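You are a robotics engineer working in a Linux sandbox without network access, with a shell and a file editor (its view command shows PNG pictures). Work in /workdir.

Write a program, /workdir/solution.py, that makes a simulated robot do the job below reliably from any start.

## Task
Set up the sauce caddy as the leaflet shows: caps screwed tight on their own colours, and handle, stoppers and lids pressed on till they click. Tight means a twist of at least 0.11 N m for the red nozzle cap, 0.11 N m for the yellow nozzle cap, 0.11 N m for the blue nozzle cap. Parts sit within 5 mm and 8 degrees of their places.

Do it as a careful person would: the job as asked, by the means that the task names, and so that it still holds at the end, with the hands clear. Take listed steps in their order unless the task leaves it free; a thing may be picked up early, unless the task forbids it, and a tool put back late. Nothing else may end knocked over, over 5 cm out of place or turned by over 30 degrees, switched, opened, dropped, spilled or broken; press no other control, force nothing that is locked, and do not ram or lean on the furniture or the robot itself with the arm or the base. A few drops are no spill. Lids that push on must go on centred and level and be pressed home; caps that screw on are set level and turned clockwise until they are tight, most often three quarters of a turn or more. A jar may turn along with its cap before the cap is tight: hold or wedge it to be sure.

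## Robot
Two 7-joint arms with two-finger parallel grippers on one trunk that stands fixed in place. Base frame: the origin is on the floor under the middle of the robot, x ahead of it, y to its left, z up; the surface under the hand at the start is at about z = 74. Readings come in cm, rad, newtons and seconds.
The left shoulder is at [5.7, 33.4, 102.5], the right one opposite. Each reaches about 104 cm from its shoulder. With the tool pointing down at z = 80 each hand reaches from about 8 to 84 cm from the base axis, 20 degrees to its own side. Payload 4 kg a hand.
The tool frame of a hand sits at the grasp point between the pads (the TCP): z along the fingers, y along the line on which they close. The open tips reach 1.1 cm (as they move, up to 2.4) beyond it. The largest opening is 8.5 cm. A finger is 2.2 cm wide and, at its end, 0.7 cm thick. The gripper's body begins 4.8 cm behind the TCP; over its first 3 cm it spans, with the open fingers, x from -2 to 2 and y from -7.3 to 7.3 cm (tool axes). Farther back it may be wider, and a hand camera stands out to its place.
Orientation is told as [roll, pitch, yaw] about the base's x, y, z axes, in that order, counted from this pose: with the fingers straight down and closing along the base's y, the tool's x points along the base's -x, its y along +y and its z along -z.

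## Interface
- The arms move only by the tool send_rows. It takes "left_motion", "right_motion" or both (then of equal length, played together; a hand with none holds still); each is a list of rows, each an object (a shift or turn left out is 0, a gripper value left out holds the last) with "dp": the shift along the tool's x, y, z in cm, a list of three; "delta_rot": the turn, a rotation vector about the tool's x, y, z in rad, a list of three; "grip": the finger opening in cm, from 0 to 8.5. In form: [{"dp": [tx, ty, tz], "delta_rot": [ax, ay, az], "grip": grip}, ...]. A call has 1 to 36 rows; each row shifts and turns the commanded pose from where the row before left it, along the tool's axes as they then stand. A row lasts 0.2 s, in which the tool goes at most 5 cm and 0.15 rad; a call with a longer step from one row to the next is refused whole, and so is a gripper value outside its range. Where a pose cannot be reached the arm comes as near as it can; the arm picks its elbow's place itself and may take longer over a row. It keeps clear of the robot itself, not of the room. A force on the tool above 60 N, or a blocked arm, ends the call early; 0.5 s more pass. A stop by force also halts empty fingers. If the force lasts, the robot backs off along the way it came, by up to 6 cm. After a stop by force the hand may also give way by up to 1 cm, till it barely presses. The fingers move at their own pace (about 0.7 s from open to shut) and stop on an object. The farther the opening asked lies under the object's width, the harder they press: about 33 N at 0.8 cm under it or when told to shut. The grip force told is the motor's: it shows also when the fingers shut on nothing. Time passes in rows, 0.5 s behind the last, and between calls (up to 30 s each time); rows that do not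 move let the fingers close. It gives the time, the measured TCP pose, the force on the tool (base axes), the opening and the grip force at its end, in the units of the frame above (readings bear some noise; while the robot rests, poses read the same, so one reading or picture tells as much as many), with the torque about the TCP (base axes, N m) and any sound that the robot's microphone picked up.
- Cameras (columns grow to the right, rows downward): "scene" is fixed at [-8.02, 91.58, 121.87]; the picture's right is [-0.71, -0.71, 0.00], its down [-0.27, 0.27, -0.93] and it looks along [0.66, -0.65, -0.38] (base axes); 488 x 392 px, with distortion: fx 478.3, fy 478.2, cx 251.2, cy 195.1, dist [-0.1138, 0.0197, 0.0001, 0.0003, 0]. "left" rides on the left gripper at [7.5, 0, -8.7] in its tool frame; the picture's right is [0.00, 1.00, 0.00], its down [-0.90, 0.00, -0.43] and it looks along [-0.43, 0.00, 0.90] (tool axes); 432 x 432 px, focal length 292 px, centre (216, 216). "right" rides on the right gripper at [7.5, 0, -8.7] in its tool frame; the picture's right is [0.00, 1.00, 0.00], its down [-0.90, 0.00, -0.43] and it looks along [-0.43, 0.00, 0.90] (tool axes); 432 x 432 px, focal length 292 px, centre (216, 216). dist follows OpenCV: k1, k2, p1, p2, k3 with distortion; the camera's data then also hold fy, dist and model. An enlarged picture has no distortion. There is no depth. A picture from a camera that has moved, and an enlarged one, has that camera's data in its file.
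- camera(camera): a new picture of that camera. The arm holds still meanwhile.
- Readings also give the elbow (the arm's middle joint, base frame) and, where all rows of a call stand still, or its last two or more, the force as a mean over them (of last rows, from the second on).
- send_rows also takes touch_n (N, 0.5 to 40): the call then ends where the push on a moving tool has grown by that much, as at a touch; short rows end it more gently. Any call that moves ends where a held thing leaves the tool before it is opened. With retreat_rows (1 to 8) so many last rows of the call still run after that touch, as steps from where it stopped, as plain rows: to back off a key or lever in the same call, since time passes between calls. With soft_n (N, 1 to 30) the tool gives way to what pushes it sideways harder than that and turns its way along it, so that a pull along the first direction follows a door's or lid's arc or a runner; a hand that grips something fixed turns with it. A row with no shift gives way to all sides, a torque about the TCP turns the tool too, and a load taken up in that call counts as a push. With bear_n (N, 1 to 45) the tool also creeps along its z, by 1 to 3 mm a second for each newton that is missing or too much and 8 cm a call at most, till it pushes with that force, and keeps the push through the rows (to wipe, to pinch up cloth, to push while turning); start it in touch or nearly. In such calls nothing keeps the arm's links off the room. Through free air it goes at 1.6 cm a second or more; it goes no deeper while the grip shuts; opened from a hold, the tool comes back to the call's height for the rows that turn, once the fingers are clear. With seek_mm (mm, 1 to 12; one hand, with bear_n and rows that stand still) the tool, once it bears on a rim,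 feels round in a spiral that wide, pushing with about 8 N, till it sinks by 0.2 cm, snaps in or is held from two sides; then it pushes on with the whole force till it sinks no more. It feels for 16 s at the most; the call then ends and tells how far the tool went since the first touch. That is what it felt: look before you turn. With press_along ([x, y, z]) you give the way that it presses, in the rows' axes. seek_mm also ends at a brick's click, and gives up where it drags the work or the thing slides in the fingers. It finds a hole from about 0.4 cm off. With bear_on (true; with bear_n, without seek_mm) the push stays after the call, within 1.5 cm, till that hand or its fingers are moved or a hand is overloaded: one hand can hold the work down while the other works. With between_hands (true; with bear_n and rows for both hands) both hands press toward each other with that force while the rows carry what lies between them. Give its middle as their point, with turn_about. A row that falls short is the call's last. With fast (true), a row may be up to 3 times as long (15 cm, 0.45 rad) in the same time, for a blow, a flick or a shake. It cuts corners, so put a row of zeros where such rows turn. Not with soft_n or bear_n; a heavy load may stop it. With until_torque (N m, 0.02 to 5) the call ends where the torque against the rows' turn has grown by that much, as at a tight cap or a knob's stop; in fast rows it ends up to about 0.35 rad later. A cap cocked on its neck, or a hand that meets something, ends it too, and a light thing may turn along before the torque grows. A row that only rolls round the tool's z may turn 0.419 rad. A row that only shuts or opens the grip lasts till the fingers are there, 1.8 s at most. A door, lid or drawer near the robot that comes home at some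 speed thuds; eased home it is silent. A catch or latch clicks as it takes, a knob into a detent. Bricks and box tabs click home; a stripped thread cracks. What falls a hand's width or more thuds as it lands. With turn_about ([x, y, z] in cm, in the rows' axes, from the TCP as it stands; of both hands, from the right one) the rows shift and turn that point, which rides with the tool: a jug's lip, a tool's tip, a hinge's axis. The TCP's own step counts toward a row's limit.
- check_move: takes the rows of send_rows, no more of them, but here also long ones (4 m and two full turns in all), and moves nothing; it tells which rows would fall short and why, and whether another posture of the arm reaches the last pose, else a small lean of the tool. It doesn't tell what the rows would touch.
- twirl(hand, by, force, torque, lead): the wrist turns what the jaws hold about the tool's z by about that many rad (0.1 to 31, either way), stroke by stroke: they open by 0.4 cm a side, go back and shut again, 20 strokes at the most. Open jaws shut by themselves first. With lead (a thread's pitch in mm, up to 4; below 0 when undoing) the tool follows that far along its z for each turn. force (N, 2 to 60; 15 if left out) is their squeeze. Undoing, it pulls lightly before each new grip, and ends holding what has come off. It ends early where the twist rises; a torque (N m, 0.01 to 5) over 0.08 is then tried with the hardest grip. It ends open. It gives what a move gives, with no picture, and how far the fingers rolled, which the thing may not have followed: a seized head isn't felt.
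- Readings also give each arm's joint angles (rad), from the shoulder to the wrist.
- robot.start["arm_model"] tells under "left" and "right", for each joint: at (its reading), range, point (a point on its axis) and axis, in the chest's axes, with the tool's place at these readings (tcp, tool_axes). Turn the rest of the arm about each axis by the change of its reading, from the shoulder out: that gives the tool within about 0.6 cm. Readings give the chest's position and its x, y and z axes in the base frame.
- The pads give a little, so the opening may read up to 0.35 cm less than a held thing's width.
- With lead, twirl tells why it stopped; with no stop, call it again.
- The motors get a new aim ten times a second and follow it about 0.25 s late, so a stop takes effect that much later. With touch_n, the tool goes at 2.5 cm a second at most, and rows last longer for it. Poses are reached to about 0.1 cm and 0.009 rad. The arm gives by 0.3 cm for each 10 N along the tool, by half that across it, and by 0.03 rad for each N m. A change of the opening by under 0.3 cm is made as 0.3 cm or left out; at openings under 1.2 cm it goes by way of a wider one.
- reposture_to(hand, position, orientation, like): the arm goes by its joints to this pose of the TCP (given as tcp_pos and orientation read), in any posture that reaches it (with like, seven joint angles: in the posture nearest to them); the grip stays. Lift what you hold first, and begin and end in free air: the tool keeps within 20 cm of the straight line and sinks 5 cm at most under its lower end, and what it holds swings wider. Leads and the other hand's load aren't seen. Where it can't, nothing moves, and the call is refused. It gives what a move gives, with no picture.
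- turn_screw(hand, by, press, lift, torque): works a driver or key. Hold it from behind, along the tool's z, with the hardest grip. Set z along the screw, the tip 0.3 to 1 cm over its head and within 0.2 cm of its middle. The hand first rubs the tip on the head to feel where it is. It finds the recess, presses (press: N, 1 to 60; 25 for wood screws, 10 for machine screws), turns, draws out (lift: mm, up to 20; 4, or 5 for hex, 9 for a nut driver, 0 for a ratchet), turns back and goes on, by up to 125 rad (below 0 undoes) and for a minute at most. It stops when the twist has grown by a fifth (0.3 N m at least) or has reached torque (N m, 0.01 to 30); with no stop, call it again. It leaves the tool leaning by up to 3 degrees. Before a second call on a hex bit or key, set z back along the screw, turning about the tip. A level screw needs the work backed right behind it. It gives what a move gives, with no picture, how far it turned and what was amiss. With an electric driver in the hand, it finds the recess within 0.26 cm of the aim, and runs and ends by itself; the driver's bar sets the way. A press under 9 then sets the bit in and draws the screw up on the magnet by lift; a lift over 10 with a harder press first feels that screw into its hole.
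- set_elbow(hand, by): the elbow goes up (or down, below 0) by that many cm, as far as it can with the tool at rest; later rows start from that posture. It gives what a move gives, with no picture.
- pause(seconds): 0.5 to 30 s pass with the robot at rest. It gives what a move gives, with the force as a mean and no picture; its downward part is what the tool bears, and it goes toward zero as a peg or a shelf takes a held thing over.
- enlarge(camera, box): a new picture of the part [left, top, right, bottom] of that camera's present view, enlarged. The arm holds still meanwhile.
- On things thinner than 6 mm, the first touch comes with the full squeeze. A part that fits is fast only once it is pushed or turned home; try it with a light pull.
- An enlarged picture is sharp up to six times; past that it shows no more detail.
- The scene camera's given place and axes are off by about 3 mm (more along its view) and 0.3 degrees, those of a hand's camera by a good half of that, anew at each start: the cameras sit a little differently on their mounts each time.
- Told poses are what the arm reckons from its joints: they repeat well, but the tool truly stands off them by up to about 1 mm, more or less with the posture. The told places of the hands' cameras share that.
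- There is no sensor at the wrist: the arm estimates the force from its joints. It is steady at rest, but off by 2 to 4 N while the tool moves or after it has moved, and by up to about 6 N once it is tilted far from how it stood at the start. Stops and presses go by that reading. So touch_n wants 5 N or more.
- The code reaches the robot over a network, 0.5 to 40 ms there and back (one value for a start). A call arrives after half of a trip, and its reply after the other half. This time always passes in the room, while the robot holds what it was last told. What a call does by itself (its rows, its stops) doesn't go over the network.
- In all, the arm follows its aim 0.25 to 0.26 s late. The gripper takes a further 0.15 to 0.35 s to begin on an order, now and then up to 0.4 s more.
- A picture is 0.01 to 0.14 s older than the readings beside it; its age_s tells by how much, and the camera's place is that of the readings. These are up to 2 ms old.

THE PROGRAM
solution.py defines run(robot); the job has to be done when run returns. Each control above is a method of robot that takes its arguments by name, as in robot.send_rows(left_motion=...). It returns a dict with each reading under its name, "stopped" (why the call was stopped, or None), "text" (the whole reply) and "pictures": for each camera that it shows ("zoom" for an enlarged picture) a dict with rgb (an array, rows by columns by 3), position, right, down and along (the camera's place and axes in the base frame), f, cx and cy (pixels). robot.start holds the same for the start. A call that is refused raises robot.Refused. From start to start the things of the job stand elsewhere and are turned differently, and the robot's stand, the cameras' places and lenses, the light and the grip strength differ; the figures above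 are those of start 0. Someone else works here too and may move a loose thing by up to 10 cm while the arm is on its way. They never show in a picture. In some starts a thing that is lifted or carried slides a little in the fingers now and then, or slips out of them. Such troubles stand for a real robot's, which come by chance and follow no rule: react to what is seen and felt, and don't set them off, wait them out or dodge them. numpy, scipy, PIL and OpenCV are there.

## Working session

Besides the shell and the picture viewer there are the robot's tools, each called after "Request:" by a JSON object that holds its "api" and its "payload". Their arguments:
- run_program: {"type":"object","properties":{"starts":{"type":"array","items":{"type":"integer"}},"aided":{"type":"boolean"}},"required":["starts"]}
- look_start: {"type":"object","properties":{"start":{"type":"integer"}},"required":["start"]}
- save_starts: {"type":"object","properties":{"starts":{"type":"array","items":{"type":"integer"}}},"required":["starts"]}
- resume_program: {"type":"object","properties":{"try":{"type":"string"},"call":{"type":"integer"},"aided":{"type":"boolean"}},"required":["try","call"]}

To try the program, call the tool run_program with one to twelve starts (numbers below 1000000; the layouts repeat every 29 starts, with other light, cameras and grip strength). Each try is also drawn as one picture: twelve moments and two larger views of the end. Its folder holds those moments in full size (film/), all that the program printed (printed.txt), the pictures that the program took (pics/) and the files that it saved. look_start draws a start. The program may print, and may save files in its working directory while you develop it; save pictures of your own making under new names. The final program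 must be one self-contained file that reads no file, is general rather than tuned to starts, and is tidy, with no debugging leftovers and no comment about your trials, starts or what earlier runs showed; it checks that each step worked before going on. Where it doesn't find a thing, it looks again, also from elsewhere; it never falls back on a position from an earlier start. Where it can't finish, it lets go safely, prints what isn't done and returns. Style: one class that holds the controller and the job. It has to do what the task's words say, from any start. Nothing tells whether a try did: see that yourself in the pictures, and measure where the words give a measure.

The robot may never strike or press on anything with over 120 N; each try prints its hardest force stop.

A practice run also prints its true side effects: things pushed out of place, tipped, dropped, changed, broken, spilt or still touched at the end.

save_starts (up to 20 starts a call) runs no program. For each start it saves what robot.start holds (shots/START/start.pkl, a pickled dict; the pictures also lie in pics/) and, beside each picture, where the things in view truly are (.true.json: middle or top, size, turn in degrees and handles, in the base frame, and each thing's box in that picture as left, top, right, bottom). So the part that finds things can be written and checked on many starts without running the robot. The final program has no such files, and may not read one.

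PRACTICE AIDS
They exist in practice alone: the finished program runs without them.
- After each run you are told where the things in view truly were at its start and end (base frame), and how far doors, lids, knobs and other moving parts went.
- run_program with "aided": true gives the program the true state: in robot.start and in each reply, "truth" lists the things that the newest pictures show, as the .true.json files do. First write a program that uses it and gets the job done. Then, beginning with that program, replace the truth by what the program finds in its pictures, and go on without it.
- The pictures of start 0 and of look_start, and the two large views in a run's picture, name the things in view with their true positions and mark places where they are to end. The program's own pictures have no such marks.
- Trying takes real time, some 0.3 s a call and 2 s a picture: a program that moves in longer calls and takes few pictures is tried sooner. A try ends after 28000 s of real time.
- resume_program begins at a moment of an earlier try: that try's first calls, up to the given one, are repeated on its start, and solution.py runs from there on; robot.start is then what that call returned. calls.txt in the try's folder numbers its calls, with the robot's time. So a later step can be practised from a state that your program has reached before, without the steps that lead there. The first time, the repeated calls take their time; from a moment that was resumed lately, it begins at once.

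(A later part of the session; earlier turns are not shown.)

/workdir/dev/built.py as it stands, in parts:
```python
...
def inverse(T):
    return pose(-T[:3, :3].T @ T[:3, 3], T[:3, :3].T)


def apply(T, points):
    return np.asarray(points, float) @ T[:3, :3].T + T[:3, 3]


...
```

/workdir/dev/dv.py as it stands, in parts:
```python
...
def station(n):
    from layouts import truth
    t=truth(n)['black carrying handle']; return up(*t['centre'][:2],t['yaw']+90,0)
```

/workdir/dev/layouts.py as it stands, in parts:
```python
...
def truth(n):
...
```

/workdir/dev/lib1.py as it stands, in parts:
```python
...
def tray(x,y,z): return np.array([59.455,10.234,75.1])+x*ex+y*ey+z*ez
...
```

```bash
cd /workdir; cat dev/core.py
```

```text
from functools import lru_cache
from types import SimpleNamespace as Record

import cv2
import numpy as np
from numpy.linalg import norm
from scipy.spatial import ConvexHull
from scipy.spatial.transform import Rotation

X, Y, Z = np.eye(3)
TABLE, BOARD, FLOOR = 74.0, 74.8, 0.4
ROW, PITCH = 3.05, 5.9
WORK_AREA = (-20, -58), (36, 60)
SIDE = {"left": 1, "right": -1}


# ---------------------------------------------------------------- poses

def unit(v):
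    return v / np.maximum(norm(v, axis=-1, keepdims=True), 1e-9)


def turn(vector):
    return cv2.Rodrigues(np.asarray(vector, float))[0]


def turn_vector(matrix):
    return Rotation.from_matrix(matrix).as_rotvec()


def pose(position=(0, 0, 0), axes=np.eye(3)):
    T = np.eye(4)
    T[:3, :3], T[:3, 3] = axes, position
    return T


def inverse(T):
    return pose(-T[:3, :3].T @ T[:3, 3], T[:3, :3].T)


def apply(T, points):
    return np.asarray(points, float) @ T[:3, :3].T + T[:3, 3]


def nudged(T, step):
    """T shifted by step[:3] and turned about its own origin by step[3:]."""
    return pose(T[:3, 3] + step[:3], turn(step[3:]) @ T[:3, :3])


def offset(T, origin):
    """The step that nudges origin to T."""
    return np.r_[T[:3, 3] - origin[:3, 3], turn_vector(T[:3, :3] @ origin[:3, :3].T)]


def raised(T, by):
    return pose(T[:3, 3] + Z * by, T[:3, :3])


def upright(position, yaw=0.0):
    return pose(position, turn(Z * yaw))


def downward(position, yaw):
    """The pose of a hand that points straight down."""
    return pose(position, turn(Z * yaw) * (-1, 1, -1))


def angle(a, b, about):
    return np.arctan2(np.cross(a, b) @ about, a @ b)


def swing(a, b):
    """The rotation vector that takes the direction a to the direction b."""
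    about = unit(np.cross(a, b) + 1e-7 * np.roll(a, 1) * (1, -1, 1))
    return about * angle(a, b, about)


def steps(poses, length, arc):
    """The path through the poses in steps of at most this length and this arc."""
    path = [poses[0]]
    for a, b in zip(poses, poses[1:]):
        step = offset(b, a)
        count = int(max(norm(step[:3]) / length, norm(step[3:]) / arc)) + 1
        path += [nudged(a, step * (i + 1) / count) for i in range(count)]
    return path


def rows(path):
    moves = [inverse(a) @ b for a, b in zip(path, path[1:])]
    return [{"dp": move[:3, 3].tolist(), "delta_rot": turn_vector(move[:3, :3]).tolist()} for move in moves]


# ---------------------------------------------------------------- shapes

def box(x, y, z):
    return np.array([(a, b, c) for a in x for b in y for c in z], float)


def ring(radius, z, count=20):
    angle = np.arange(count) * 2 * np.pi / count
    return np.c_[radius * np.cos(angle), radius * np.sin(angle), np.full(count, z)]


def cloud(pieces, spacing):
    """Points about this far apart all over the surfaces of convex pieces."""
    points = []
    for piece in pieces:
        for triangle in piece[ConvexHull(piece).simplices]:
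            sides = norm(triangle - np.roll(triangle, 1, 0), axis=1)
            apex, a, b = np.roll(triangle, -sides.argmin() - 1, 0)
            down, across = (np.linspace(0, 1, int(1.5 * side / spacing) + 2) for side in (sides.max(), sides.min()))
            points.append((apex + down[:, None, None] * (a - apex + across[:, None] * (b - a))).reshape(-1, 3))
    points = np.vstack([*pieces, *points])
    return points[np.unique((points / spacing).round(), axis=0, return_index=True)[1]]


def solid(pieces):
    """A union of convex pieces, each given by its corners."""
    planes = [np.unique(ConvexHull(p).equations.round(5), axis=0) for p in pieces]
    corners = np.vstack(pieces)
    middle = (corners.min(0) + corners.max(0)) / 2
    return Record(planes=np.vstack(planes), starts=np.cumsum([0] + [len(p) for p in planes[:-1]]), pieces=pieces,
                  corners=corners, middle=middle, bound=norm(corners - middle, axis=1).max(), profile=None)


def lathe(profile, breaks=()):
    """A round shape. Each entry (radius, height, colour) also colours the surface up to the next entry."""
    rz = np.array([p[:2] for p in profile], float)
    cuts = [0, *breaks, len(rz) - 1]
    shape = solid([np.vstack([ring(r, z) for r, z in rz[a:b + 1]]) for a, b in zip(cuts, cuts[1:])])
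    shape.profile, shape.colours = rz, np.array([p[2] for p in profile[:-1]])
    shape.along = unit(np.diff(rz, axis=0))
    return shape


def plate(loops, thickness, colour, pieces):
    """A flat shape whose anticlockwise outline (and clockwise holes) lie in its y-z plane."""
    shape, edges = solid(pieces), []
    for loop in loops:
        points = np.c_[np.zeros(len(loop)), loop]
        for before, a, b in zip(np.roll(points, 1, 0), points, np.roll(points, -1, 0)):
            rim, rim_before = unit(np.cross(b - a, X)), unit(np.cross(a - before, X))
            half = X * thickness / 2
            edges += [(a + half, b + half, rim, X), (a - half, b - half, rim, -X)]
            if np.cross(a - before, b - a)[0] > 0:
                edges.append((a - half, a + half, rim, rim_before))
    samples = []
    for a, b, first, second in edges:
        count = int(norm(b - a) / 0.3 + 0.5)
        samples += [(a + (b - a) * (i + 0.5) / count, unit(b - a), first, second) for i in range(count)]
    shape.edges, shape.colours = np.array(samples).transpose(1, 0, 2), np.array([colour])
    return shape


def mirrored(half):
    return half + [(-y, z) for y, z in half[::-1]]


def distance(shape, T, points):
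    """A lower bound of each point's signed distance from the shape."""
    local = apply(inverse(T), points)
    height = local @ shape.planes[:, :3].T + shape.planes[:, 3]
    return np.maximum.reduceat(height, shape.starts, axis=1).min(1)


def blocked(shape, T, points, eye, grow=0.0):
    """Which of the points the shape, grown by a margin, hides from the eye."""
    back = inverse(T)
    local, source = apply(back, points), apply(back, eye)
    rays = unit(source - local)
    hidden = np.zeros(len(local), bool)
    near = norm(np.cross(shape.middle - local, rays), axis=1) < shape.bound + grow
    if near.any():
        height = local[near] @ shape.planes[:, :3].T + shape.planes[:, 3] - grow
        slope = (source - local[near]) @ shape.planes[:, :3].T
        at = -height / np.where(np.abs(slope) < 1e-9, 1e-9, slope)
        enter = np.maximum.reduceat(np.where(slope < 0, at, 0), shape.starts, axis=1)
        leave = np.minimum.reduceat(np.where(slope >= 0, at, 1), shape.starts, axis=1)
        hidden[near] = (np.maximum(enter, 0) < np.minimum(leave, 1)).any(1)
    return hidden


def outline(shape, T, eye):
    """Points on the shape's contours and colour borders: places, tangents, outward ways and inner colours."""
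    e = apply(inverse(T), eye)
    if shape.profile is None:
        points, tangents, first, second = shape.edges
        keep = (((e - points) * first).sum(1) > 0) != (((e - points) * second).sum(1) > 0)
        found = [(points[keep], tangents[keep], (first + second)[keep], np.repeat(shape.colours, keep.sum()))]
    else:
        found, rz, along = [], shape.profile, shape.along
        normals = along[:, ::-1] * (1, -1)
        for i in range(1, len(rz) - 1):
            radial = ring(1, 0, int(24 + 12 * rz[i, 0]))
            points, tangents = radial * rz[i, 0] + Z * rz[i, 1], radial[:, [1, 0, 2]] * (-1, 1, 0)
            below, above = (radial * n[0] + Z * n[1] for n in normals[i - 1:i + 1])
            low, high = ((e - points) * below).sum(1) > 0, ((e - points) * above).sum(1) > 0
            if normals[i - 1] @ along[i] < -1e-6:
                keep = low != high
                found.append((points[keep], tangents[keep], (below + above)[keep], shape.colours[i - low[keep]]))
            if shape.colours[i - 1] != shape.colours[i]:
                side = i if shape.colours[i - 1] == "white" else i - 1
                outward = (radial * along[side, 0] + Z * along[side, 1]) * (-1 if side == i else 1)
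                keep = np.minimum((unit(e - points) * below).sum(1), (unit(e - points) * above).sum(1)) > 0.2
                found.append((points[keep], tangents[keep], outward[keep], np.repeat(shape.colours[side], keep.sum())))
        for (a, b, n, colour) in zip(rz, rz[1:], normals, shape.colours):
            cosine = (a[0] - n[1] * (e[2] - a[1]) / n[0]) / max(np.hypot(*e[:2]), 1e-6) if abs(n[0]) > 0.05 else 1
            count = int(norm(b - a) / 0.25 + 0.5)
            if abs(cosine) < 1 and count:
                for angle in np.arctan2(e[1], e[0]) + np.arccos(cosine) * np.array([1, -1]):
                    basis = np.array([[np.cos(angle), np.sin(angle), 0], Z])
                    points = (a + (b - a) * (np.arange(count)[:, None] + 0.5) / count) @ basis
                    found.append((points, np.tile(unit(b - a) @ basis, (count, 1)), np.tile(n @ basis, (count, 1)),
                                  np.repeat(colour, count)))
    points, tangents, outward, colours = (np.concatenate(column) for column in zip(*found))
    points = apply(T, points)
    keep = ~blocked(shape, T, points + 0.15 * unit(eye - points), eye, -0.03)
    return points[keep], tangents[keep] @ T[:3, :3].T, outward[keep] @ T[:3, :3].T, colours[keep]


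def bottle_shape(body, label):
    return lathe([(0, 0, body), (2.21, 0, body), (2.48, 0.28, body), (2.48, 4.7, label), (2.48, 8.74, body),
                  (2.3, 9.79, body), (1.46, 10.55, "white"), (1.46, 11.64, "white"), (1.29, 11.9, "white"),
                  (0, 11.9, "")], [6])


def cap_shape(colour):
    return lathe([(r, z, colour) for r, z in [(0, 0), (1.88, 0), (1.88, 1.64), (1.72, 1.84), (0.52, 1.84), (0.4, 2.6),
                                              (0.39, 3.81), (0.27, 4.2), (0, 4.2)]], [4])


def stopper_shape(colour):
    return lathe([(r, z, colour) for r, z in [(0, 0), (0.82, 0), (0.82, 1.73), (0.64, 2.0), (0, 2.0)]])


def jar_shape(colour):
    return lathe([(0, 0, colour), (2.25, 0, colour), (2.44, 0.22, colour), (2.44, 3.6, "white"), (2.44, 5.2, colour),
                  (2.4, 5.45, colour), (2.18, 5.6, colour), (2.18, 6.62, colour), (2.05, 6.8, colour), (0, 6.8, "")], [6])


def lid_shape(colour):
    return lathe([(r, z, colour) for r, z in [(0, 0), (2.52, 0), (2.52, 1.46), (1.5, 1.56), (0, 1.6)]])


def tray_shape(w=6.04, l=9.04, h=4.4, wall=0.25):
    pieces = [box((-w, w), (-l, l), (0, FLOOR))]
    for s in (1, -1):
        pieces += [box((s * w, s * (w - wall)), (-l, l), (0, h)), box((-w, w), (s * l, s * (l - wall)), (0, h))]
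    return plate([mirrored([(l, 0), (l, h)])], 2 * w, "teal", pieces)


SHAKER = lathe([(r, z, "steel") for r, z in [(0, 0), (2.1, 0), (2.28, 0.2), (2.28, 7.81), (1.93, 8.57), (1.19, 8.8),
                                             (0, 8.8)]])
DIVIDER = plate([mirrored([(5.55, 0), (5.7, 0.3), (5.7, 4), (0.57, 4), (0.37, 3.6), (0.37, 2)])], 0.4, "orange",
                [box((-0.2, 0.2), (-5.7, 5.7), (0, 4))])
HANDLE = plate([mirrored([(2.48, 0), (2.68, 0.35), (2.68, 2.05), (3.22, 2.05), (3.22, 0.35), (3.42, 0), (8.55, 0),
                          (8.7, 0.3), (8.7, 4), (6, 4), (4.6, 8), (4.6, 12.4)]), mirrored([(3.6, 10.9), (3.6, 8)])],
               0.6, "black", [box((-0.3, 0.3), (-8.7, 8.7), (0, 4)), box((-0.3, 0.3), (-4.6, 4.6), (10.9, 12.4)),
                              np.vstack([box((-0.3, 0.3), (-6, 6), (4,)), box((-0.3, 0.3), (-4.6, 4.6), (8,))]),
                              box((-0.3, 0.3), (3.6, 4.6), (8, 10.9)), box((-0.3, 0.3), (-4.6, -3.6), (8, 10.9))])


def slab(thickness, width, height, colour):
    return plate([mirrored([(width / 2, 0), (width / 2, height)])], thickness, colour,
                 [box((-thickness / 2, thickness / 2), (-width / 2, width / 2), (0, height))])


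def tip_reach(opening):
    """How far the finger tips stand beyond the TCP."""
    return np.sqrt(5.75 ** 2 - (opening / 2 - 0.57) ** 2) - 3.3


@lru_cache(None)
def gripper(opening):
    """The hand in its tool frame: a solid that hides things from its camera, and balls that cover all of it."""
    w, tip = opening / 2, tip_reach(opening)
    knuckle = 6.9 - 0.02 * (opening - 3.8) ** 2
    finger = [box((-1.1, 1.1), (w, w + 0.7), (tip - 3.75, tip)),
              box((-0.75, 0.75), (w + 0.6, w + 1.35), (tip - 4.2, tip - 0.6)),
              np.vstack([box((-1.8, 1.8), (w + 0.2, w + 1.4), (tip - 3.8, tip - 4.8)), box((-2, 2), (0.6, 2.1), (-7.8,))]),
              np.vstack([box((-1.35, 1.35), (w + 1.2,), (tip - 4.1,)), box((-1.35, 1.35), (w + 3.4,), (tip - 4.7, tip - 5.5)),
                         box((-1.0, 1.0), (3.0, knuckle), (-8.3,)), box((-1.0, 1.0), (knuckle + 0.3,), (tip - 9.6,))])]
    pads, links = (pieces + [p * (1, -1, 1) for p in pieces] for pieces in (finger[:2], finger[2:]))
    links.append(np.vstack([box((-1.6, 1.6), (-2, 2), (-4.8,)), box((-2, 2), (-4.3, 4.3), (-8, -10))]))
    body = [np.vstack([ring(3.8, -9.9), ring(3.8, -14), ring(4.7, -16), ring(4.7, -35)]),
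            box((-5.6, -3), (-1.7, 1.7), (-8.2, -12.5)), box((6.8, 9.4), (-1.3, 1.3), (-8.7, -11.3)),
            box((3, 7.8), (-4.5, 4.5), (-13, -16))]
    shape = solid(pads + links)
    shape.balls = np.vstack([np.pad(cloud(pieces, spacing), ((0, 0), (0, 1)), constant_values=radius)
                             for pieces, spacing, radius in ((pads, 0.45, 0), (links, 0.9, 0.15), (body, 1.8, 0.5))])
    return shape


# ---------------------------------------------------------------- pictures

HUES = {"red": (3, 8, 0.42), "orange": (22, 4, 0.42), "tan": (31, 5, 0.35), "yellow": (45, 7, 0.45),
        "green": (118, 26, 0.2), "teal": (183, 16, 0.25), "blue": (219, 10, 0.36), "pink": (345, 11, 0.19)}
MOUNT = pose((7.5, 0, -8.7), turn(-0.4459 * Y) @ np.c_[Y, -X, Z])


def ramp(value, start, end):
    return np.clip((value - start) / (end - start), 0, 1)


def likeness(pixels, colour):
    """How much each white-balanced pixel looks like the colour, from 0 to 1."""
    hue, saturation, value = np.moveaxis(cv2.cvtColor(pixels, cv2.COLOR_RGB2HSV), -1, 0)
    if colour == "white":
        return ramp(saturation, 0.35, 0.2) * ramp(value, 0.35, 0.5)
    if colour == "steel":
        return ramp(saturation, 0.45, 0.3) * ramp(value, 0.1, 0.2)
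    if colour in ("black", "brown"):
        return ramp(value, 0.52, 0.38) * ramp(saturation * value, 0.17, 0.11)
    middle, width, least = HUES[colour]
    away = np.abs((hue - middle + 180) % 360 - 180)
    return ramp(away, width + 5, width - 2) * ramp(saturation, least - 0.08, least + 0.05) * ramp(value, 0.05, 0.1)


def white_of(rgb):
    """The colour of the bright, neutral surfaces in a picture."""
    pixels = rgb[::4, ::4].reshape(-1, 3).astype(float)
    grey = pixels[np.ptp(pixels, axis=1) <= np.maximum(0.25 * pixels.max(1), 1)]
    return np.maximum(np.median(grey[grey.sum(1) >= np.percentile(grey.sum(1), 60)], axis=0), 1)


def project(view, points):
    local = (np.asarray(points, float) - view.T[:3, 3]) @ view.T[:3, :3]
    return local[..., :2] / np.maximum(local[..., 2:], 1e-3) * view.f + view.centre


def sample(image, at):
    at = at.astype(np.float32)
    return cv2.remap(image, at[..., 0], at[..., 1], cv2.INTER_LINEAR, borderMode=cv2.BORDER_REPLICATE)


def in_sight(view, points, others):
    """Which of the points lie in the picture with neither the fingers nor other things before them."""
    eye, at = view.T[:3, 3], project(view, points)
    keep = ((points - eye) @ view.T[:3, 2] > 2) & (at > 3).all(1) & (at < len(view.image) - 4).all(1)
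    keep[keep] = ~blocked(view.gripper, view.tool, points[keep], eye, 0.08)
    for other, place in others:
        if keep.any():
            keep[keep] = ~blocked(other, place, points[keep] + 0.5 * unit(eye - points[keep]), eye, 0.03)
    return keep


def contrast_of(change):
    return np.sqrt((change ** 2).sum(-1) - 0.2 * change.sum(-1) ** 2)


def likenesses(pixels, colours):
    """The likeness of each row of pixels to its own colour."""
    like = np.zeros(pixels.shape[:2])
    for colour in set(colours):
        like[colours == colour] = likeness(pixels[colours == colour], colour)
    return like


def trust_in(contrast, inside, outside, colours):
    """How much a step in the picture looks like the border of something of these colours."""
    telling = ~np.isin(colours, ("steel", "white"))[:, None]
    return contrast ** 2 / (contrast ** 2 + 0.07 ** 2) * (0.05 + 0.95 * inside) * (1 - 0.7 * outside * telling)


def rough_match(view, shape, T, shifts, others):
    """How well the shape's outline suits the picture at each of the shifts, and how much of it is in sight."""
    points, tangents, outward, colours = outline(shape, T, view.T[:3, 3])
    keep = in_sight(view, points, others) & (np.arange(len(points)) % (len(points) // 50 + 1) == 0)
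    if keep.sum() < 8:
        return np.zeros(len(shifts)), 0
    across = unit(np.cross(points - view.T[:3, 3], tangents))[keep]
    across *= np.sign((across * outward[keep]).sum(1, keepdims=True)) * np.clip(0.08 * shape.bound, 0.25, 0.5)
    inner, outer = (sample(view.image, project(view, (points[keep] + s * across)[:, None] + shifts)) for s in (-1, 1))
    colours = colours[keep]
    trust = trust_in(contrast_of(outer - inner), likenesses(inner, colours), likenesses(outer, colours), colours)
    return trust.sum(0), keep.sum()


def find_edges(view, shape, T, reach, others):
    """Seeks the shape's visible outline in the picture, up to reach cm from where the pose T puts it.

    Returns the points, the gradients of their shifts (pixels per cm), the shifts seen and the trust in each.
    """
    eye = view.T[:3, 3]
    points, tangents, outward, colours = outline(shape, T, eye)
    keep = in_sight(view, points, others)
    points, tangents, outward, colours = (column[keep] for column in (points, tangents, outward, colours))
    local, at = apply(inverse(view.T), points), project(view, points)
    if not len(points):
        return points, points, np.zeros(0), np.zeros(0)
    across = np.cross(points - eye, tangents)
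    across *= np.sign((across * outward).sum(1, keepdims=True)) + 1e-9
    across /= np.maximum(norm((across @ view.T[:3, :3])[:, :2], axis=1, keepdims=True), 1e-9)
    normal, gradient = (across @ view.T[:3, :3])[:, :2], across * view.f / local[:, 2:]
    span = int(np.clip(reach * view.f / np.median(local[:, 2]), 2.5, 45) + 0.5)
    ticks = np.arange(-span - 4, span + 5)
    line = at[:, None] + ticks[None, :, None] * normal[:, None]
    side = normal[:, None, ::-1] * (1.2, -1.2)
    strip = (sample(view.image, line - side) + sample(view.image, line) + sample(view.image, line + side)) / 3
    inside = likenesses(strip, colours)

    def shifted(values, by):
        return values[:, 3 + by:values.shape[1] - 3 + by]

    contrast = contrast_of(shifted(strip, 1) - shifted(strip, -1) + 0.5 * (shifted(strip, 2) - shifted(strip, -2)))
    before, after = (shifted(inside, -2) + shifted(inside, -3)) / 2, (shifted(inside, 2) + shifted(inside, 3)) / 2
    trust = trust_in(contrast, before, after, colours)[:, 1:-1]
    low, mid, high = contrast[:, :-2], contrast[:, 1:-1], contrast[:, 2:]
    trust = trust * ((mid >= low) & (mid > high))
    best = (trust * np.exp(-0.8 * (ticks[4:-4] / span) ** 2)).argmax(1)
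    low, mid, high, trust = (values[np.arange(len(best)), best] for values in (low, mid, high, trust))
    fine = np.clip(0.5 * (high - low) / np.maximum(2 * mid - low - high, 1e-6), -0.5, 0.5)
    return points, gradient, best - span + fine, trust


def edge_weights(gradient, shift, trust, reach):
    """Weights that let stray edges count for little and allow for errors of the shapes."""
    scale = norm(gradient, axis=1)
    return trust / (1 + (shift / np.maximum(0.7, reach * scale / 3)) ** 2) / (1 + (0.05 * scale) ** 2)
```

```bash
cd /workdir; cat dev/parts.py dev/head.py dev/see.py
```

```text
# ---------------------------------------------------------------- the job's things

def thing(name, shape, holds=(), base=None, seat=(0, 0, 0), yaw=0.0):
    """Something on the table. Holds are (width, lowest height of the pads, bite); the seat is its place on its base."""
    return Record(name=name, shape=shape, holds=holds, base=base, seat=upright(seat, yaw), T=None, mounted=False,
                  skin=cloud(shape.pieces, 0.6))


def leaflet_steps(tray):
    """The parts in the leaflet's order. The tray's x points to its back row and its y to the left."""
    sauces = [("peanut", "tan", "yellow", 0), ("chilli", "red", "red", PITCH), ("soy", "brown", "blue", -PITCH)]
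    toppings = [("green", PITCH), ("pink", -PITCH)]
    dividers = [thing(f"{side} divider", DIVIDER, [(0.4, 2.0, 0)], tray, (0, y / 2, FLOOR), np.pi / 2)
                for side, y in (("left", PITCH), ("right", -PITCH))]
    handle = thing("handle", HANDLE, [(0.6, 10.5, 0)], tray, (0, 0, FLOOR))
    bottles = [thing(f"{sauce} bottle", bottle_shape(body, colour), [(4.96, 6.4, 1.5), (4.96, 8, 1.5), (2.92, 10.7, 0.5)],
                     tray, (ROW, y, FLOOR)) for sauce, body, colour, y in sauces]
    caps = [thing(f"{colour} cap", cap_shape(colour), [(3.78, 0.25, 0.5)], bottle, (0, 0, 10.65))
            for bottle, (_, _, colour, _) in zip(bottles, sauces)]
    stoppers = [thing(f"{colour} stopper", stopper_shape(colour), [(1.65, 0.25, 0.7)], cap, (0, 0, 2.7))
                for cap, (_, _, colour, _) in zip(caps, sauces)]
    shaker = thing("shaker", SHAKER, [(4.56, 4.6, 1.4), (4.56, 7, 0.5)], tray, (-ROW, 0, FLOOR))
    jars = [thing(f"{colour} jar", jar_shape(colour), [(4.88, 3, 1.4), (4.88, 4.3, 1.0), (4.36, 5.7, 0.5)], tray,
                  (-ROW, y, FLOOR)) for colour, y in toppings]
    lids = [thing(f"{colour} lid", lid_shape(colour), [(5.04, 0.2, 0.5)], jar, (0, 0, 5.6))
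            for jar, (colour, _) in zip(jars, toppings)]
    return Record(dividers=dividers, handle=[handle], bottles=bottles, caps=caps, stoppers=stoppers,
                  shaker=[shaker], jars=jars, lids=lids)


def resting(shape, axes, x, y, ground):
    """The pose in which the shape, turned this way, rests on the ground with its middle over x, y."""
    middle = axes @ shape.middle
    return pose((x - middle[0], y - middle[1], ground - (shape.corners @ axes[2]).min()), axes)


def middle_of(item):
    return apply(item.T, item.shape.middle)


def tilt_of(T):
    return np.arccos(np.clip(T[2, 2], -1, 1))


class SauceCaddy:
    def __init__(self, robot):
        self.robot, self.state = robot, dict(robot.start)
        self.mount_error = {hand: np.zeros(6) for hand in SIDE}
        self.white = None
        self.board, self.leaflet = thing("board", slab(31, 84, BOARD - TABLE, "white")), thing("leaflet", slab(0.3, 42, 30, "white"))
        self.tray = thing("tray", tray_shape())
        self.kit = leaflet_steps(self.tray)
        self.parts = [part for step in vars(self.kit).values() for part in step]
        self.things = [self.board, self.leaflet, self.tray, *self.parts]

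    def opening(self, hand):
        return float(np.clip(self.state[f"{hand}_gripper_width"], 0, 8.5))

    # ------------------------------------------------------------ seeing

    def view_of(self, hand, picture):
        u, _, vt = np.linalg.svd(np.c_[picture["right"], picture["down"], picture["along"]])
        told = pose(picture["position"], u @ vt)
        return Record(hand=hand, told=told, T=told @ nudged(np.eye(4), self.mount_error[hand]), f=picture["f"],
                      centre=np.array([picture["cx"], picture["cy"]]) - 0.5, tool=told @ inverse(MOUNT),
                      gripper=gripper(round(self.opening(hand), 1)),
                      image=(picture["rgb"] / self.white).astype(np.float32))

    def look(self, hand):
        picture = self.robot.camera(camera=hand)["pictures"][hand]
        self.white = white_of(picture["rgb"])
        return self.view_of(hand, picture)

    def others(self, *excluded):
        return [(item.shape, item.T) for item in self.things
                if item.T is not None and not any(item is other for other in excluded)]

    def clearest(self, item, T, views, count):
        """The views that show the most of the item, were it at T."""
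        points, others = apply(T, item.skin[::len(item.skin) // 40 + 1]), self.others(item, self.board)
        shares = [in_sight(view, points, others).mean() for view in views]
        worth = [share * view.f / norm(view.T[:3, 3] - T[:3, 3]) for share, view in zip(shares, views)]
        return [views[i] for i in np.argsort(worth)[::-1][:count] if shares[i] > 0.25]

    def fit(self, item, T, views, doubt, reaches, frame=None):
        """Moves the pose T till the item's outline lies on the pictures' edges.

        The doubt holds the likely error of T along and about the frame's axes.
        """
        frame = pose(apply(T, item.shape.middle)) if frame is None else frame
        local, change, stiffness = inverse(frame) @ T, np.zeros(6), np.asarray(doubt, float) ** -2
        others = self.others(item, self.board)
        for reach in reaches:
            matrix, pull = np.diag(stiffness), -stiffness * change
            for view in views:
                points, gradient, shift, trust = find_edges(view, item.shape, T, reach, others)
                slope = np.c_[gradient @ frame[:3, :3], np.cross(points - frame[:3, 3], gradient) @ frame[:3, :3]]
                weight = edge_weights(gradient, shift, trust, reach)
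                matrix, pull = matrix + slope.T @ (slope * weight[:, None]), pull + slope.T @ (weight * shift)
            change = change + np.linalg.solve(matrix, pull)
            T = frame @ nudged(np.eye(4), change) @ local
        return T

    def match(self, item, T, views):
        """The share of the item's visible outline that the pictures confirm at T; None if too little is in sight."""
        confirmed = []
        for view in views:
            _, gradient, shift, trust = find_edges(view, item.shape, T, 0.2, self.others(item, self.board))
            confirmed += list((trust > 0.25) & (np.abs(shift) < 0.8 + 0.08 * norm(gradient, axis=1)))
        return np.mean(confirmed) if len(confirmed) >= 15 else None

    def evidence(self, item, view):
        """Which pixels look like the item, and which ones no other thing accounts for."""
        colours, image = set(item.shape.colours) - {"white"}, view.image
        if "steel" in colours:
            grey = cv2.GaussianBlur(image.mean(2), None, 1)
            like = ramp(np.hypot(*np.gradient(grey)), 0.008, 0.03) * likeness(image, "steel")
        else:
            like = np.max([likeness(image, colour) for colour in colours], axis=0)
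        free = np.ones(like.shape, np.float32)
        alike = [(other.shape, other.T) for other in self.things if other.T is not None and other is not item
                 and other is not self.board and ("steel" in colours or other is self.leaflet
                                                  or {"black", "brown"} & colours or colours & set(other.shape.colours))]
        for shape, T in alike + [(view.gripper, view.tool)]:
            for piece in shape.pieces:
                corners = apply(T, piece)
                corners = corners[(corners - view.T[:3, 3]) @ view.T[:3, 2] > 1]
                if len(corners) > 2:
                    cv2.fillConvexPoly(free, cv2.convexHull(project(view, corners).astype(np.int32)), 0)
        free = cv2.erode(free, np.ones((5, 5)))
        size = 0.25 * np.median(np.ptp(item.shape.corners, axis=0)) * view.f / (view.T[2, 3] - BOARD)
        return cv2.GaussianBlur(like.astype(np.float32) * free, None, size) * free, free

    def likely_spots(self, views, maps, height, count):
        """The points at this height where the views agree best that there is something."""
        grid = np.stack(np.meshgrid(np.arange(10, 105, 0.5), np.arange(-80, 85, 0.5), height), -1)[:, :, 0]
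        total, seen = np.zeros((2, *grid.shape[:2]))
        for view, (like, free) in zip(views, maps):
            at = project(view, grid).astype(np.float32)
            total, seen = total + cv2.remap(like, at, None, cv2.INTER_LINEAR), seen + cv2.remap(free, at, None, cv2.INTER_LINEAR)
        score = total / (seen + 0.7)
        if self.board.T is not None:
            local = apply(inverse(self.board.T), grid)[..., :2]
            score *= ((local > WORK_AREA[0]) & (local < WORK_AREA[1])).all(-1)
        peaks = (score == cv2.dilate(score, np.ones((9, 9)))) & (score > max(0.3 * score.max(), 0.02))
        return grid[peaks][np.argsort(-score[peaks])[:count]]

    def attitudes(self, item):
        """The ways in which the item may rest, in groups, the usual one first."""
        round_, facing = item.shape.profile is not None, np.eye(3) if self.board.T is None else self.board.T[:3, :3]
        yield [facing @ turn(Z * yaw) for yaw in ([0] if round_ else np.linspace(-0.45, 0.45, 7))]
        if item.holds:
            yield [turn(Z * yaw) @ turn(Y * np.pi / 2) for yaw in np.arange(20) * np.pi / 10]
            yield [turn(Y * np.pi)] if round_ else [turn(Z * yaw) for yaw in np.arange(20) * np.pi / 20]

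    def seek(self, item, views):
        """Searches the views for the item, wherever and however it lies. Tells whether it was found."""
        shape, others, found = item.shape, self.others(item, self.board), []
        maps, shifts = [self.evidence(item, view) for view in views], box(*[np.arange(-2, 2.1, 0.4)] * 2, (0,))
        for group in self.attitudes(item):
            guesses, height = [], apply(resting(shape, group[0], 0, 0, BOARD - 0.3), shape.middle)[2]
            for x, y, _ in self.likely_spots(views, maps, height, 8 if shape is SHAKER else 4):
                near = self.clearest(item, resting(shape, group[0], x, y, BOARD), views, 4)
                for axes in group if len(near) > 1 else []:
                    T = resting(shape, axes, x, y, BOARD - 0.3)
                    totals, counts = zip(*(rough_match(view, shape, T, shifts, others) for view in near))
                    scores = sum(totals) / (sum(counts) + 15)
                    guesses.append((scores.max(), nudged(T, np.r_[shifts[scores.argmax()], 0, 0, 0]), near))
            for _, T, near in sorted(guesses, key=lambda guess: -guess[0])[:4]:
                T = self.fit(item, T, near, (1, 1, 0.3, 0.1, 0.1, 0.2), (0.8, 0.6, 0.4, 0.3, 0.2))
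                near = self.clearest(item, T, views, 6)
                T = self.fit(item, T, near, (1, 1, 0.3, 0.1, 0.1, 0.2), (0.3, 0.2, 0.2))
                found.append((self.match(item, T, near) or 0, T))
            quality, T = max(found, key=lambda pair: pair[0], default=(0, None))
            if quality > 0.75:
                break
        item.T, item.quality = T if quality > 0.45 else None, quality
        return item.T is not None

    def find_furniture(self, views):
        """Finds the tray, and from it the board under it and the leaflet behind it."""
        if not self.seek(self.tray, views):
            return False
        self.board.T = raised(self.tray.T, TABLE - self.tray.T[2, 3])
        found = []
        for x, y, _ in box((18, 23), np.arange(-16, 17, 5), (0,)):
            for yaw in (-0.13, 0.13):
                T = self.board.T @ pose((x, y, 0.7), turn(Z * yaw) @ turn(Y * 0.43))
                near = self.clearest(self.leaflet, T, views, 5)
                T = self.fit(self.leaflet, T, near, (3, 3, 0.05, 0.002, 0.002, 0.15), (3, 3, 2, 1.5, 1, 0.6, 0.4))
                found.append((self.match(self.leaflet, T, near) or 0, T))
        self.leaflet.quality, self.leaflet.T = max(found, key=lambda pair: pair[0])
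        return True
```

```bash
cd /workdir; cat dev/dv.py dev/t_seek.py dev/survey0.py dev/layouts.py; cat /tmp/cal.py; ls runs; ls runs/013_start1
```

```text
import sys,json,glob,pickle
sys.path.insert(0,'/workdir/dev')
from core import *
from PIL import Image
def loadview(p,opening=8.53,fix=np.zeros(6),wb=None):
    c=json.load(open(p[:-4]+'.json')); rgb=np.array(Image.open(p).convert('RGB'))
    u,_,vt=np.linalg.svd(np.c_[c['right'],c['down'],c['along']]); T=pose(c['position'],u@vt)
    v=Record(T0=T,T=T@nudged(np.eye(4),fix),f=c['f'],centre=np.array([c['cx'],c['cy']])-.5,rgb=rgb,tool=T@inverse(MOUNT),gripper=gripper(opening),name=p)
    v.image=(rgb/(np.array([175,180,178.]) if wb is None else wb)).astype(np.float32)
    return v
def draw(v,things,scale=2,edges=None):
    im=cv2.resize(v.rgb,None,fx=scale,fy=scale,interpolation=cv2.INTER_CUBIC); im=(255*(im/255.)**.75).astype(np.uint8)
    for shape,T in things:
        P=outline(shape,T,v.T[:3,3])[0]
        P=P[~blocked(v.gripper,v.tool,P,v.T[:3,3],.08)]
        for u in project(v,P):
            if np.abs(u).max()<2000: cv2.circle(im,tuple((((u+.5)*scale-.5)*16).astype(int)),14,(255,255,0),-1,cv2.LINE_AA,4)
    return im
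def grid(ims,cols):
    h=max(i.shape[0] for i in ims);w=max(i.shape[1] for i in ims)
    W=np.zeros((h*((len(ims)+cols-1)//cols),w*cols,3),np.uint8)
    for k,i in enumerate(ims): W[k//cols*h:k//cols*h+i.shape[0],k%cols*w:k%cols*w+i.shape[1]]=i
    return Image.fromarray(W)
def up(x,y,yaw=0,z=BOARD): return pose((x,y,z),turn(Z*np.radians(yaw)))
def fit1(views,shape,T,sig,reaches=(.6,.4,.2,.1,.1),others=()):
    T0=T.copy(); sig=np.array(sig,float)
    for reach in reaches:
        H=np.diag(sig**-2.); g=-offset(T,T0)/sig**2
        for v in views:
            P,a,d,w=find_edges(v,shape,T,reach,others)
            if len(P)<3: continue
            J=np.c_[a,np.cross(P-T[:3,3],a)]; sc=max(.7,reach*np.linalg.norm(a,axis=1).mean()/3); w=w/(1+(d/sc)**2)
            H+=J.T@(J*w[:,None]); g+=J.T@(w*d)
        T=nudged(T,np.linalg.solve(H,g))
    return T
def fit_profile(insts,prof,breaks,ties,sig=.08,reaches=(.3,.2,.15,.1,.08,.06,.06,.06)):
    """insts: [views, colours map, T, pose sigma, others]; ties: groups of vertices sharing a radius"""
    rz=np.array([p[:2] for p in prof],float); rz0=rz.copy(); m=len(rz); T0=[i[2].copy() for i in insts]
    B=[]
    for i in range(1,m-1):
        g=[t for t in ties if i in t]
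        if g and g[0][0]!=i: continue
        b=np.zeros((m,2)); b[g[0] if g else [i],0]=1; B.append(b)
    for i in range(2,m):
        if rz[i,1]==rz[i-1,1]: B[-1][i,1]=1; continue
        b=np.zeros((m,2)); b[i,1]=1; B.append(b)
    B=np.array(B); x=np.zeros(len(B)); n=len(B)+6*len(insts)
    for reach in reaches:
        H=np.zeros((n,n)); g=np.zeros(n); res=[]
        for k,(views,cm,T,_,oth) in enumerate(insts):
            s=lathe([(r,z,cm.get(p[2],p[2])) for (r,z),p in zip(rz,prof)],breaks)
            for v in views:
                P,a,d,w=find_edges(v,s,T,reach,oth)
                if len(P)<3: continue
                l=apply(inverse(T),P); q=np.c_[np.hypot(l[:,0],l[:,1]),l[:,2]]; al=a@T[:3,:3]
                arz=np.c_[(al[:,:2]*unit(l[:,:2])).sum(1),al[:,2]]
                seg=np.diff(rz,axis=0); t=np.clip(((q[:,None]-rz[:-1])*seg).sum(2)/(seg**2).sum(1),0,1)
                j=np.linalg.norm(rz[:-1]+t[...,None]*seg-q[:,None],axis=2).argmin(1); t=t[np.arange(len(j)),j]
                J=np.zeros((len(P),n)); J[:,:len(B)]=((B[:,j]*(1-t)[:,None]+B[:,j+1]*t[:,None])*arz).sum(2).T
                J[:,len(B)+6*k:len(B)+6*k+6]=np.c_[a,np.cross(P-T[:3,3],a)]
                px=np.linalg.norm(a,axis=1).mean(); sc=max(.7,reach*px/3); w=w/(1+(d/sc)**2)/(.5+(.025*px)**2)
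                H+=J.T@(J*w[:,None]); g+=J.T@(w*d); res.append(round(float(np.sqrt((w*d*d).sum()/w.sum())/px),3))
        xs=np.r_[x,np.concatenate([offset(i[2],t) for i,t in zip(insts,T0)])]; sg=np.r_[np.full(len(B),sig),np.concatenate([i[3] for i in insts])]
        dx=np.linalg.solve(H+np.diag(sg**-2.),g-xs/sg**2); x+=dx[:len(B)]; rz=rz0+np.tensordot(x,B,1)
        for k,i in enumerate(insts): i[2]=nudged(i[2],dx[len(B)+6*k:][:6])
    print([(round(float(r),2),round(float(z),2)) for r,z in rz],'res',np.median(res)); 
    return rz
def picview(pic,opening=8.53,fix=np.zeros(6),wb=(175,180,178.)):
    u,_,vt=np.linalg.svd(np.c_[pic['right'],pic['down'],pic['along']]); T=pose(pic['position'],u@vt)
    v=Record(T0=T,T=T@nudged(np.eye(4),fix),f=pic['f'],centre=np.array([pic['cx'],pic['cy']])-.5,rgb=pic['rgb'],tool=T@inverse(MOUNT),gripper=gripper(opening))
    v.image=(v.rgb/np.array(wb)).astype(np.float32)
    return v
def station(n):
    from layouts import truth
    t=truth(n)['black carrying handle']; return up(*t['centre'][:2],t['yaw']+90,0)
import sys,pickle,time; sys.path.insert(0,'/workdir/dev')
from built import *
from layouts import truth
import dv
NAMES={'peanut bottle':'peanut sauce bottle','chilli bottle':'chilli sauce bottle','soy bottle':'sweet soy sauce bottle','handle':'black carrying handle','shaker':'steel pepper shaker','green jar':'green topping jar','pink jar':'pink topping jar','green lid':'green jar lid'}
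for c in('red','yellow','blue'): NAMES[c+' cap']=c+' nozzle cap'; NAMES[c+' stopper']=c+' tip stopper'
def err(p,T):
    if p.T is None: return 'NONE'
    ts=[t for k,t in T.items() if k==NAMES.get(p.name) or ('divider' in p.name and 'divider' in k)]
    if not ts: return '-'
    t=min(ts,key=lambda t:norm(middle_of(p)-t['centre'])); d=middle_of(p)-t['centre']
    return f"{d[0]:.2f},{d[1]:.2f},{d[2]:.2f} t{np.degrees(tilt_of(p.T)):.0f}/{t['tilt']}"
def load(n,run='013'):
    o=pickle.load(open(f'/workdir/runs/{run}_start{n}/survey.pkl','rb')); st=pickle.load(open(f'/workdir/shots/{n}/start.pkl','rb'))
    it=iter(o); c=SauceCaddy(Record(start=st,camera=lambda camera:next(it)[1])); views=[c.look(h) for h,_ in o]
    for v,(h,r) in zip(views,o): v.rgb=r['pictures'][h]['rgb']
    return c,views
if __name__=='__main__':
  for n in map(int,sys.argv[1:]):
    c,views=load(n); T=truth(n); t=time.time(); c.find_furniture(views); print(n,'tray',round(c.tray.quality,2),'leaflet',round(c.leaflet.quality,2),apply(inverse(dv.station(n)),c.leaflet.T[:3,3]).round(1),round(time.time()-t,1))
    k=c.kit; s=''
    for p in k.handle+k.dividers+k.bottles+k.jars+k.lids+k.caps+k.stoppers+k.shaker:
        t=time.time(); c.seek(p,views); s+=f"{p.name} q{p.quality:.2f} {err(p,T)} {time.time()-t:.0f}s | "
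    print(s)
    dv.grid([dv.draw(v,c.others(),1) for v in [views[i] for i in (1,5,12)]],3).save(f'/tmp/s{n}.png')
import sys,time,pickle; sys.path.insert(0,'/workdir/dev')
from core import *
SIDE={'left':1,'right':-1}
UPPER,FORE,WRIST=42.08,31.43,31.0
def posture(hand,T,flare=.35):
    side=SIDE[hand]; tool=T[:3,2]
    span=T[:3,3]-WRIST*tool-(6,33*side,102.5); d=norm(span)
    if not 28<d<73.3: return None
    ahead=span/d; left=unit(np.cross(Z,ahead))
    rise=np.arccos((UPPER**2+d*d-FORE**2)/(2*UPPER*d))
    upper=ahead*np.cos(rise)+(np.cross(ahead,left)*np.cos(flare)+side*left*np.sin(flare))*np.sin(rise)
    fore=unit(span-UPPER*upper)
    a2,a4,a6=unit(np.cross([Z,upper,fore],[upper,fore,tool]))
    return np.array([-side*np.arctan2(upper[1],upper[0]),angle(Z,upper,a2),side*angle(a2,a4,upper),angle(upper,fore,a4),side*angle(a4,a6,fore),angle(fore,tool,a6),side*angle(a6,-T[:3,1],tool)])
def flare(hand,st):
    side=SIDE[hand]; T=tcp(hand,st); S=np.array((6,33*side,102.5)); ahead=unit(T[:3,3]-WRIST*T[:3,2]-S); left=unit(np.cross(Z,ahead)); e=np.array(st[hand+'_elbow'])-S
    return np.arctan2(side*left@e,np.cross(ahead,left)@e)
def tcp(hand,st): return pose(st[hand+'_tcp_pos'],Rotation.from_euler('xyz',st[hand+'_orientation']).as_matrix()*(-1,1,-1))
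def round_way(hand,a,b,fl):
    tip=swing(a[:3,2],b[:3,2]); twist=angle(turn(tip)@a[:3,0],b[:3,0],b[:3,2])
    for tw in (twist,twist-np.sign(twist)*2*np.pi):
        n=int(abs(tw)+norm(tip))+1
        way=[pose(a[:3,3]+(b[:3,3]-a[:3,3])*t,turn(tip*t)@a[:3,:3]@turn(Z*tw*t)) for t in np.linspace(0,1,n+1)]
        q=[posture(hand,T,fl) for T in steps(way,8,.3)]
        if all(x is not None for x in q) and np.abs(np.diff(q,axis=0))[:,4:].max()<1.5: return way
class M:
    def __init__(s,r): s.r=r; s.st=dict(r.start); s.log=open('log.txt','w')
    def go(s,h,T):
        way=round_way(h,tcp(h,s.st),T,flare(h,s.st)); c=s.r.check_move(**{h+'_motion':rows(way)})['text']
        assert 'every row' in c,c
        R=rows(steps(way,4.5,.14))+[{}]
        for i in range(0,len(R),36): r=s.r.send_rows(**{h+'_motion':R[i:i+36]}); s.st.update(r); assert 'reach' not in r['text'] and not r['stopped']
        print(h,np.round(offset(tcp(h,s.st),T),3),'flare %.2f'%flare(h,s.st),s.st[h+'_joint angles'],file=s.log,flush=True)
S=[(40,50,45),(58,44,40),(54,32,150),(48,14,190),(44,2,80),(56,10,-5),(38,26,10)]
def run(robot):
    m=M(robot); out=[]
    park=lambda h: m.go(h,downward((30,54*SIDE[h],107),1.2*SIDE[h]))
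    park('right')
    for h,s in SIDE.items():
        for x,y,a in S:
            m.go(h,downward((x,s*y,105.),s*np.radians(a))); out.append((h,robot.camera(camera=h)))
        park(h)
    pickle.dump(out,open('survey.pkl','wb'))
    return m
import json,glob,numpy as np
def truth(n):
    T={}
    for c in ('scene','left','right'):
        for t in json.load(open(f'/workdir/shots/{n}/pics/000_{c}.true.json'))['things']:
            k=t['name']
            if 'divider' in k:
                if k in T and np.hypot(*(np.array(T[k]['centre'])-t['centre'])[:2])>1: k+=' 2'
            T[k]=t
    return T
import sys; sys.path.insert(0,'/workdir/dev')
from dv import *
D='runs/005_start0/pics/'; E='runs/003_start0/pics/'
L=[D+f'{n:03d}_left.png' for n in (4,8,11,15,19,22)]+[E+'012_left.png',E+'015_left.png',E+'013_zoom.png',E+'016_zoom.png',D+'023_zoom.png']
Rr=[D+f'{n:03d}_right.png' for n in (28,32,42,45)]+[E+'020_right.png',E+'024_right.png']
views=[(0,loadview(p)) for p in L]+[(1,loadview(p)) for p in Rr]
dims=np.array([6.05,9.05,4.3])
objs=[[tray_shape(*dims),up(59.2,10.3,12),[1,1,.01,.001,.001,1]],[HANDLE,up(69.6,-14.7,12),[.05,.05,.01,.02,.02,.01]],[DIVIDER,up(73.5,-6.3,12),[.05,.05,.01,.02,.02,.01]],[DIVIDER,up(76.5,-21,12),[.05,.05,.01,.02,.02,.01]],
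 [stopper_shape('red'),up(50.1,4.9),[.04,.04,.01,.001,.001,.001]],[cap_shape('yellow'),up(43.7,18.1),[.04,.04,.01,.001,.001,.001]],[jar_shape('green'),up(52.4,-8.6),[.04,.04,.01,.001,.001,.001]],
 [bottle_shape('brown','blue'),up(52.5,23.3),[.04,.04,.01,.001,.001,.001]],[jar_shape('pink'),up(64.5,-17.3),[.04,.04,.01,.001,.001,.001]]]
T0=[o[1] for o in objs]
no,nv=len(objs),len(views); n=6*no+12+6*nv+3
fix=np.zeros((2,6)); per=np.zeros((nv,6))
for it,reach in enumerate([1,.8,.5,.3,.2,.15,.1,.1,.1]):
    H=np.zeros((n,n)); g=np.zeros(n); res=[]
    for k,(c,v) in enumerate(views):
        v.T=v.T0@nudged(np.eye(4),fix[c]+per[k])
        for i,(s,T,_) in enumerate(objs):
            P,a,d,w=find_edges(v,s,T,reach,[(o[0],o[1]) for j,o in enumerate(objs) if j!=i])
            if len(P)<3: continue
            J=np.zeros((len(P),n)); J[:,6*i:6*i+6]=np.c_[a,np.cross(P-T[:3,3],a)]
            Jc=-np.c_[a@v.T[:3,:3],np.cross(P-v.T[:3,3],a)@v.T[:3,:3]]
            J[:,6*no+6*c:6*no+6*c+6]=Jc; J[:,6*no+12+6*k:6*no+18+6*k]=Jc
            if i==0:
                l=apply(inverse(T),P); J[:,-3:]=(a@T[:3,:3])*np.c_[l[:,0]/dims[0],l[:,1]/dims[1],l[:,2]/dims[2]]
            sc=max(.7,reach*np.linalg.norm(a,axis=1).mean()/3)
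            w=w/(1+(d/sc)**2)*(1 if i==0 else .2)
            H+=J.T@(J*w[:,None]); g+=J.T@(w*d)
            if i==0: res.append(round(float(np.sqrt((w*d*d).sum()/w.sum())),2))
    x=np.r_[np.concatenate([offset(o[1],t) for o,t in zip(objs,T0)]),fix.ravel(),per.ravel(),0,0,0]
    sig=np.r_[np.concatenate([o[2] for o in objs]),np.tile([.2]*3+[.005]*3,2),np.tile([.04]*3+[.001]*3,nv),1,1,1]
    dx=np.linalg.solve(H+np.diag(sig**-2.),g-x/sig**2)
    for i,o in enumerate(objs): o[1]=nudged(o[1],dx[6*i:6*i+6])
    fix+=dx[6*no:6*no+12].reshape(2,6); per+=dx[6*no+12:-3].reshape(nv,6); dims+=dx[-3:]; objs[0][0]=tray_shape(*dims)
np.set_printoptions(precision=3,suppress=True,linewidth=150)
print(res,dims); print(fix*[1,1,1,57.3,57.3,57.3]); print(per*[1,1,1,57.3,57.3,57.3])
for o,t in zip(objs,T0): print(offset(o[1],t)*[1,1,1,57.3,57.3,57.3])
pickle.dump((fix,objs[0][1]),open('/tmp/fix0.pkl','wb'))
grid([draw(views[k][1],[o[:2] for o in objs],1.5) for k in (0,2,7,11,15,16)],3).save('/tmp/a.png')
002_start0
003_start0
004_start0
005_start0
006_start0
007_start0
008_start0
009_start0
010_start0
011_start0
012_start1
013_start1
013_start14
013_start15
013_start18
013_start3
013_start7
calls.txt
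film
film.png
log.txt
pics
printed.txt
solution.py
survey.pkl
```

View /workdir/start0/pics/000_scene.png

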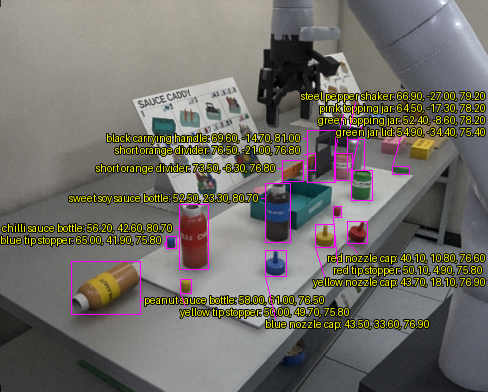

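```bash
cd /workdir; cat > /tmp/lay.py <<'E'
import sys; sys.path.insert(0,'/workdir/dev')
from built import *
import dv
from layouts import truth
sh=lambda k:k.replace(' sauce bottle','B').replace(' nozzle cap','C').replace(' tip stopper','S').replace('steel pepper ','').replace(' topping jar','J').replace('green jar lid','gL').replace('sweet ','')
for n in range(20):
    T=truth(n); S=dv.station(n); tray=apply(S,(-5.5,26.2,0))
    s=f"{n}: tray {tray[0]:.0f},{tray[1]:.0f} th{np.degrees(np.arctan2(S[1,0],S[0,0])):.0f} |"
    for k,t in T.items():
        if 'divider' in k or 'handle' in k: continue
        if t['tilt']>3: 
            l=apply(inverse(S),t['centre']); s+=f" {sh(k)}({t['centre'][0]:.0f},{t['centre'][1]:.0f},z{t['centre'][2]:.1f} t{t['tilt']})"
    print(s)
T=truth(0); print(T['peanut sauce bottle'])
E
python3 /tmp/lay.py
```

```text
0: tray 59,10 th12 | peanutB(58,61,z76.5 t90) redC(40,11,z76.6 t18) gL(55,-34,z75.4 t15)
1: tray 54,15 th14 | shaker(61,-34,z76.2 t91) yellowS(58,60,z74.8 t90) blueC(31,31,z76.6 t19) blueS(59,54,z74.8 t90)
2: tray 59,-8 th13 | blueC(34,23,z76.6 t21)
3: tray 58,9 th15 | chilliB(41,58,z76.4 t91) peanutB(74,42,z76.4 t91) redC(35,24,z76.7 t23)
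4: tray 55,1 th13 | gL(68,-39,z75.5 t17)
5: tray 58,1 th-1 | peanutB(82,37,z76.3 t92)
6: tray 45,-6 th-2 | chilliB(70,23,z76.3 t92) redC(28,9,z76.6 t22) blueC(27,1,z76.5 t16)
7: tray 44,-1 th4 | pinkJ(37,-48,z76.4 t89) redC(58,28,z76.6 t18) blueC(26,0,z76.7 t24) gL(28,-26,z75.4 t15)
8: tray 52,-3 th-7 | blueC(43,42,z76.6 t19) blueS(72,31,z74.8 t90)
9: tray 59,-9 th4 | blueS(60,35,z74.8 t90)
10: tray 58,-11 th-11 | peanutB(72,38,z76.5 t89) shaker(48,-59,z76.2 t91)
11: tray 61,-5 th14 | peanutB(74,34,z76.4 t91) blueC(61,40,z76.5 t15) gL(44,-14,z75.4 t13)
12: tray 64,-1 th12 | blueC(71,38,z76.6 t18) gL(52,-32,z75.3 t11)
13: tray 49,-10 th1 | redC(36,34,z76.5 t15) blueC(31,2,z76.6 t18) gL(32,-14,z75.5 t17)
14: tray 68,-0 th9 | blueC(78,36,z76.6 t21)
15: tray 58,-17 th-7 | peanutB(84,7,z76.3 t91) blueC(41,-6,z76.6 t22) gL(37,-35,z75.4 t14)
16: tray 54,-7 th5 | redC(42,37,z76.5 t14)
17: tray 47,-3 th4 | pinkJ(48,-49,z76.4 t89) redC(37,40,z76.6 t20)
18: tray 48,-8 th-10 | shaker(28,-55,z76.3 t90)
19: tray 50,-8 th-3 |
{'name': 'peanut sauce bottle', 'centre': [58.0, 61.0, 76.5], 'size': [5.0, 5.0, 11.9], 'yaw': 12.0, 'tilt': 90, 'foot_top_z': [73.1, 79.8]}
```

```bash
cd /workdir; cat > /tmp/lay2.py <<'E'
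import sys; sys.path.insert(0,'/workdir/dev')
from built import *
import dv
from layouts import truth
im=np.full((1000,1500,3),255,np.uint8)
col={'red':(220,0,0),'chilli':(220,0,0),'yellow':(200,170,0),'peanut':(200,170,0),'blue':(0,0,220),'soy':(0,0,220),'green':(0,160,0),'pink':(255,100,180),'steel':(120,120,120),'divider':(255,120,0),'handle':(0,0,0)}
for n in range(20):
    ox,oy=(n%5)*300+150,(n//5)*250+235
    px=lambda p:(int(ox-p[1]*2.0),int(oy-p[0]*2.0))
    S=dv.station(n)
    cv2.polylines(im,[np.array([px(apply(S,(x,y,0))) for x,y in((-22.5,-15.5),(8.5,-15.5),(8.5,68.5),(-22.5,68.5))])],True,(150,150,150))
    cv2.polylines(im,[np.array([px(apply(S,(-5.5+x,26.2+y,0))) for x,y in((-6,-9),(6,-9),(6,9),(-6,9))])],True,(0,150,150))
    for s in(33,-33): cv2.circle(im,px((6,s)),4,(0,0,0),-1)
    cv2.putText(im,str(n),(ox-10,oy),0,.6,(0,0,0))
    for k,t in truth(n).items():
        c=[v for q,v in col.items() if q in k][0]; r=5 if any(w in k for w in('bottle','jar','shaker')) else 4 if 'cap' in k else 2
        cv2.circle(im,px(t['centre']),r,c,1 if ('cap' in k or 'lid' in k) else -1)
        if t['tilt']>45: cv2.circle(im,px(t['centre']),r+6,c,1)
dv.Image.fromarray(im).save('/tmp/a.png')
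E
python3 /tmp/lay2.py
```

```text
(no output)
```

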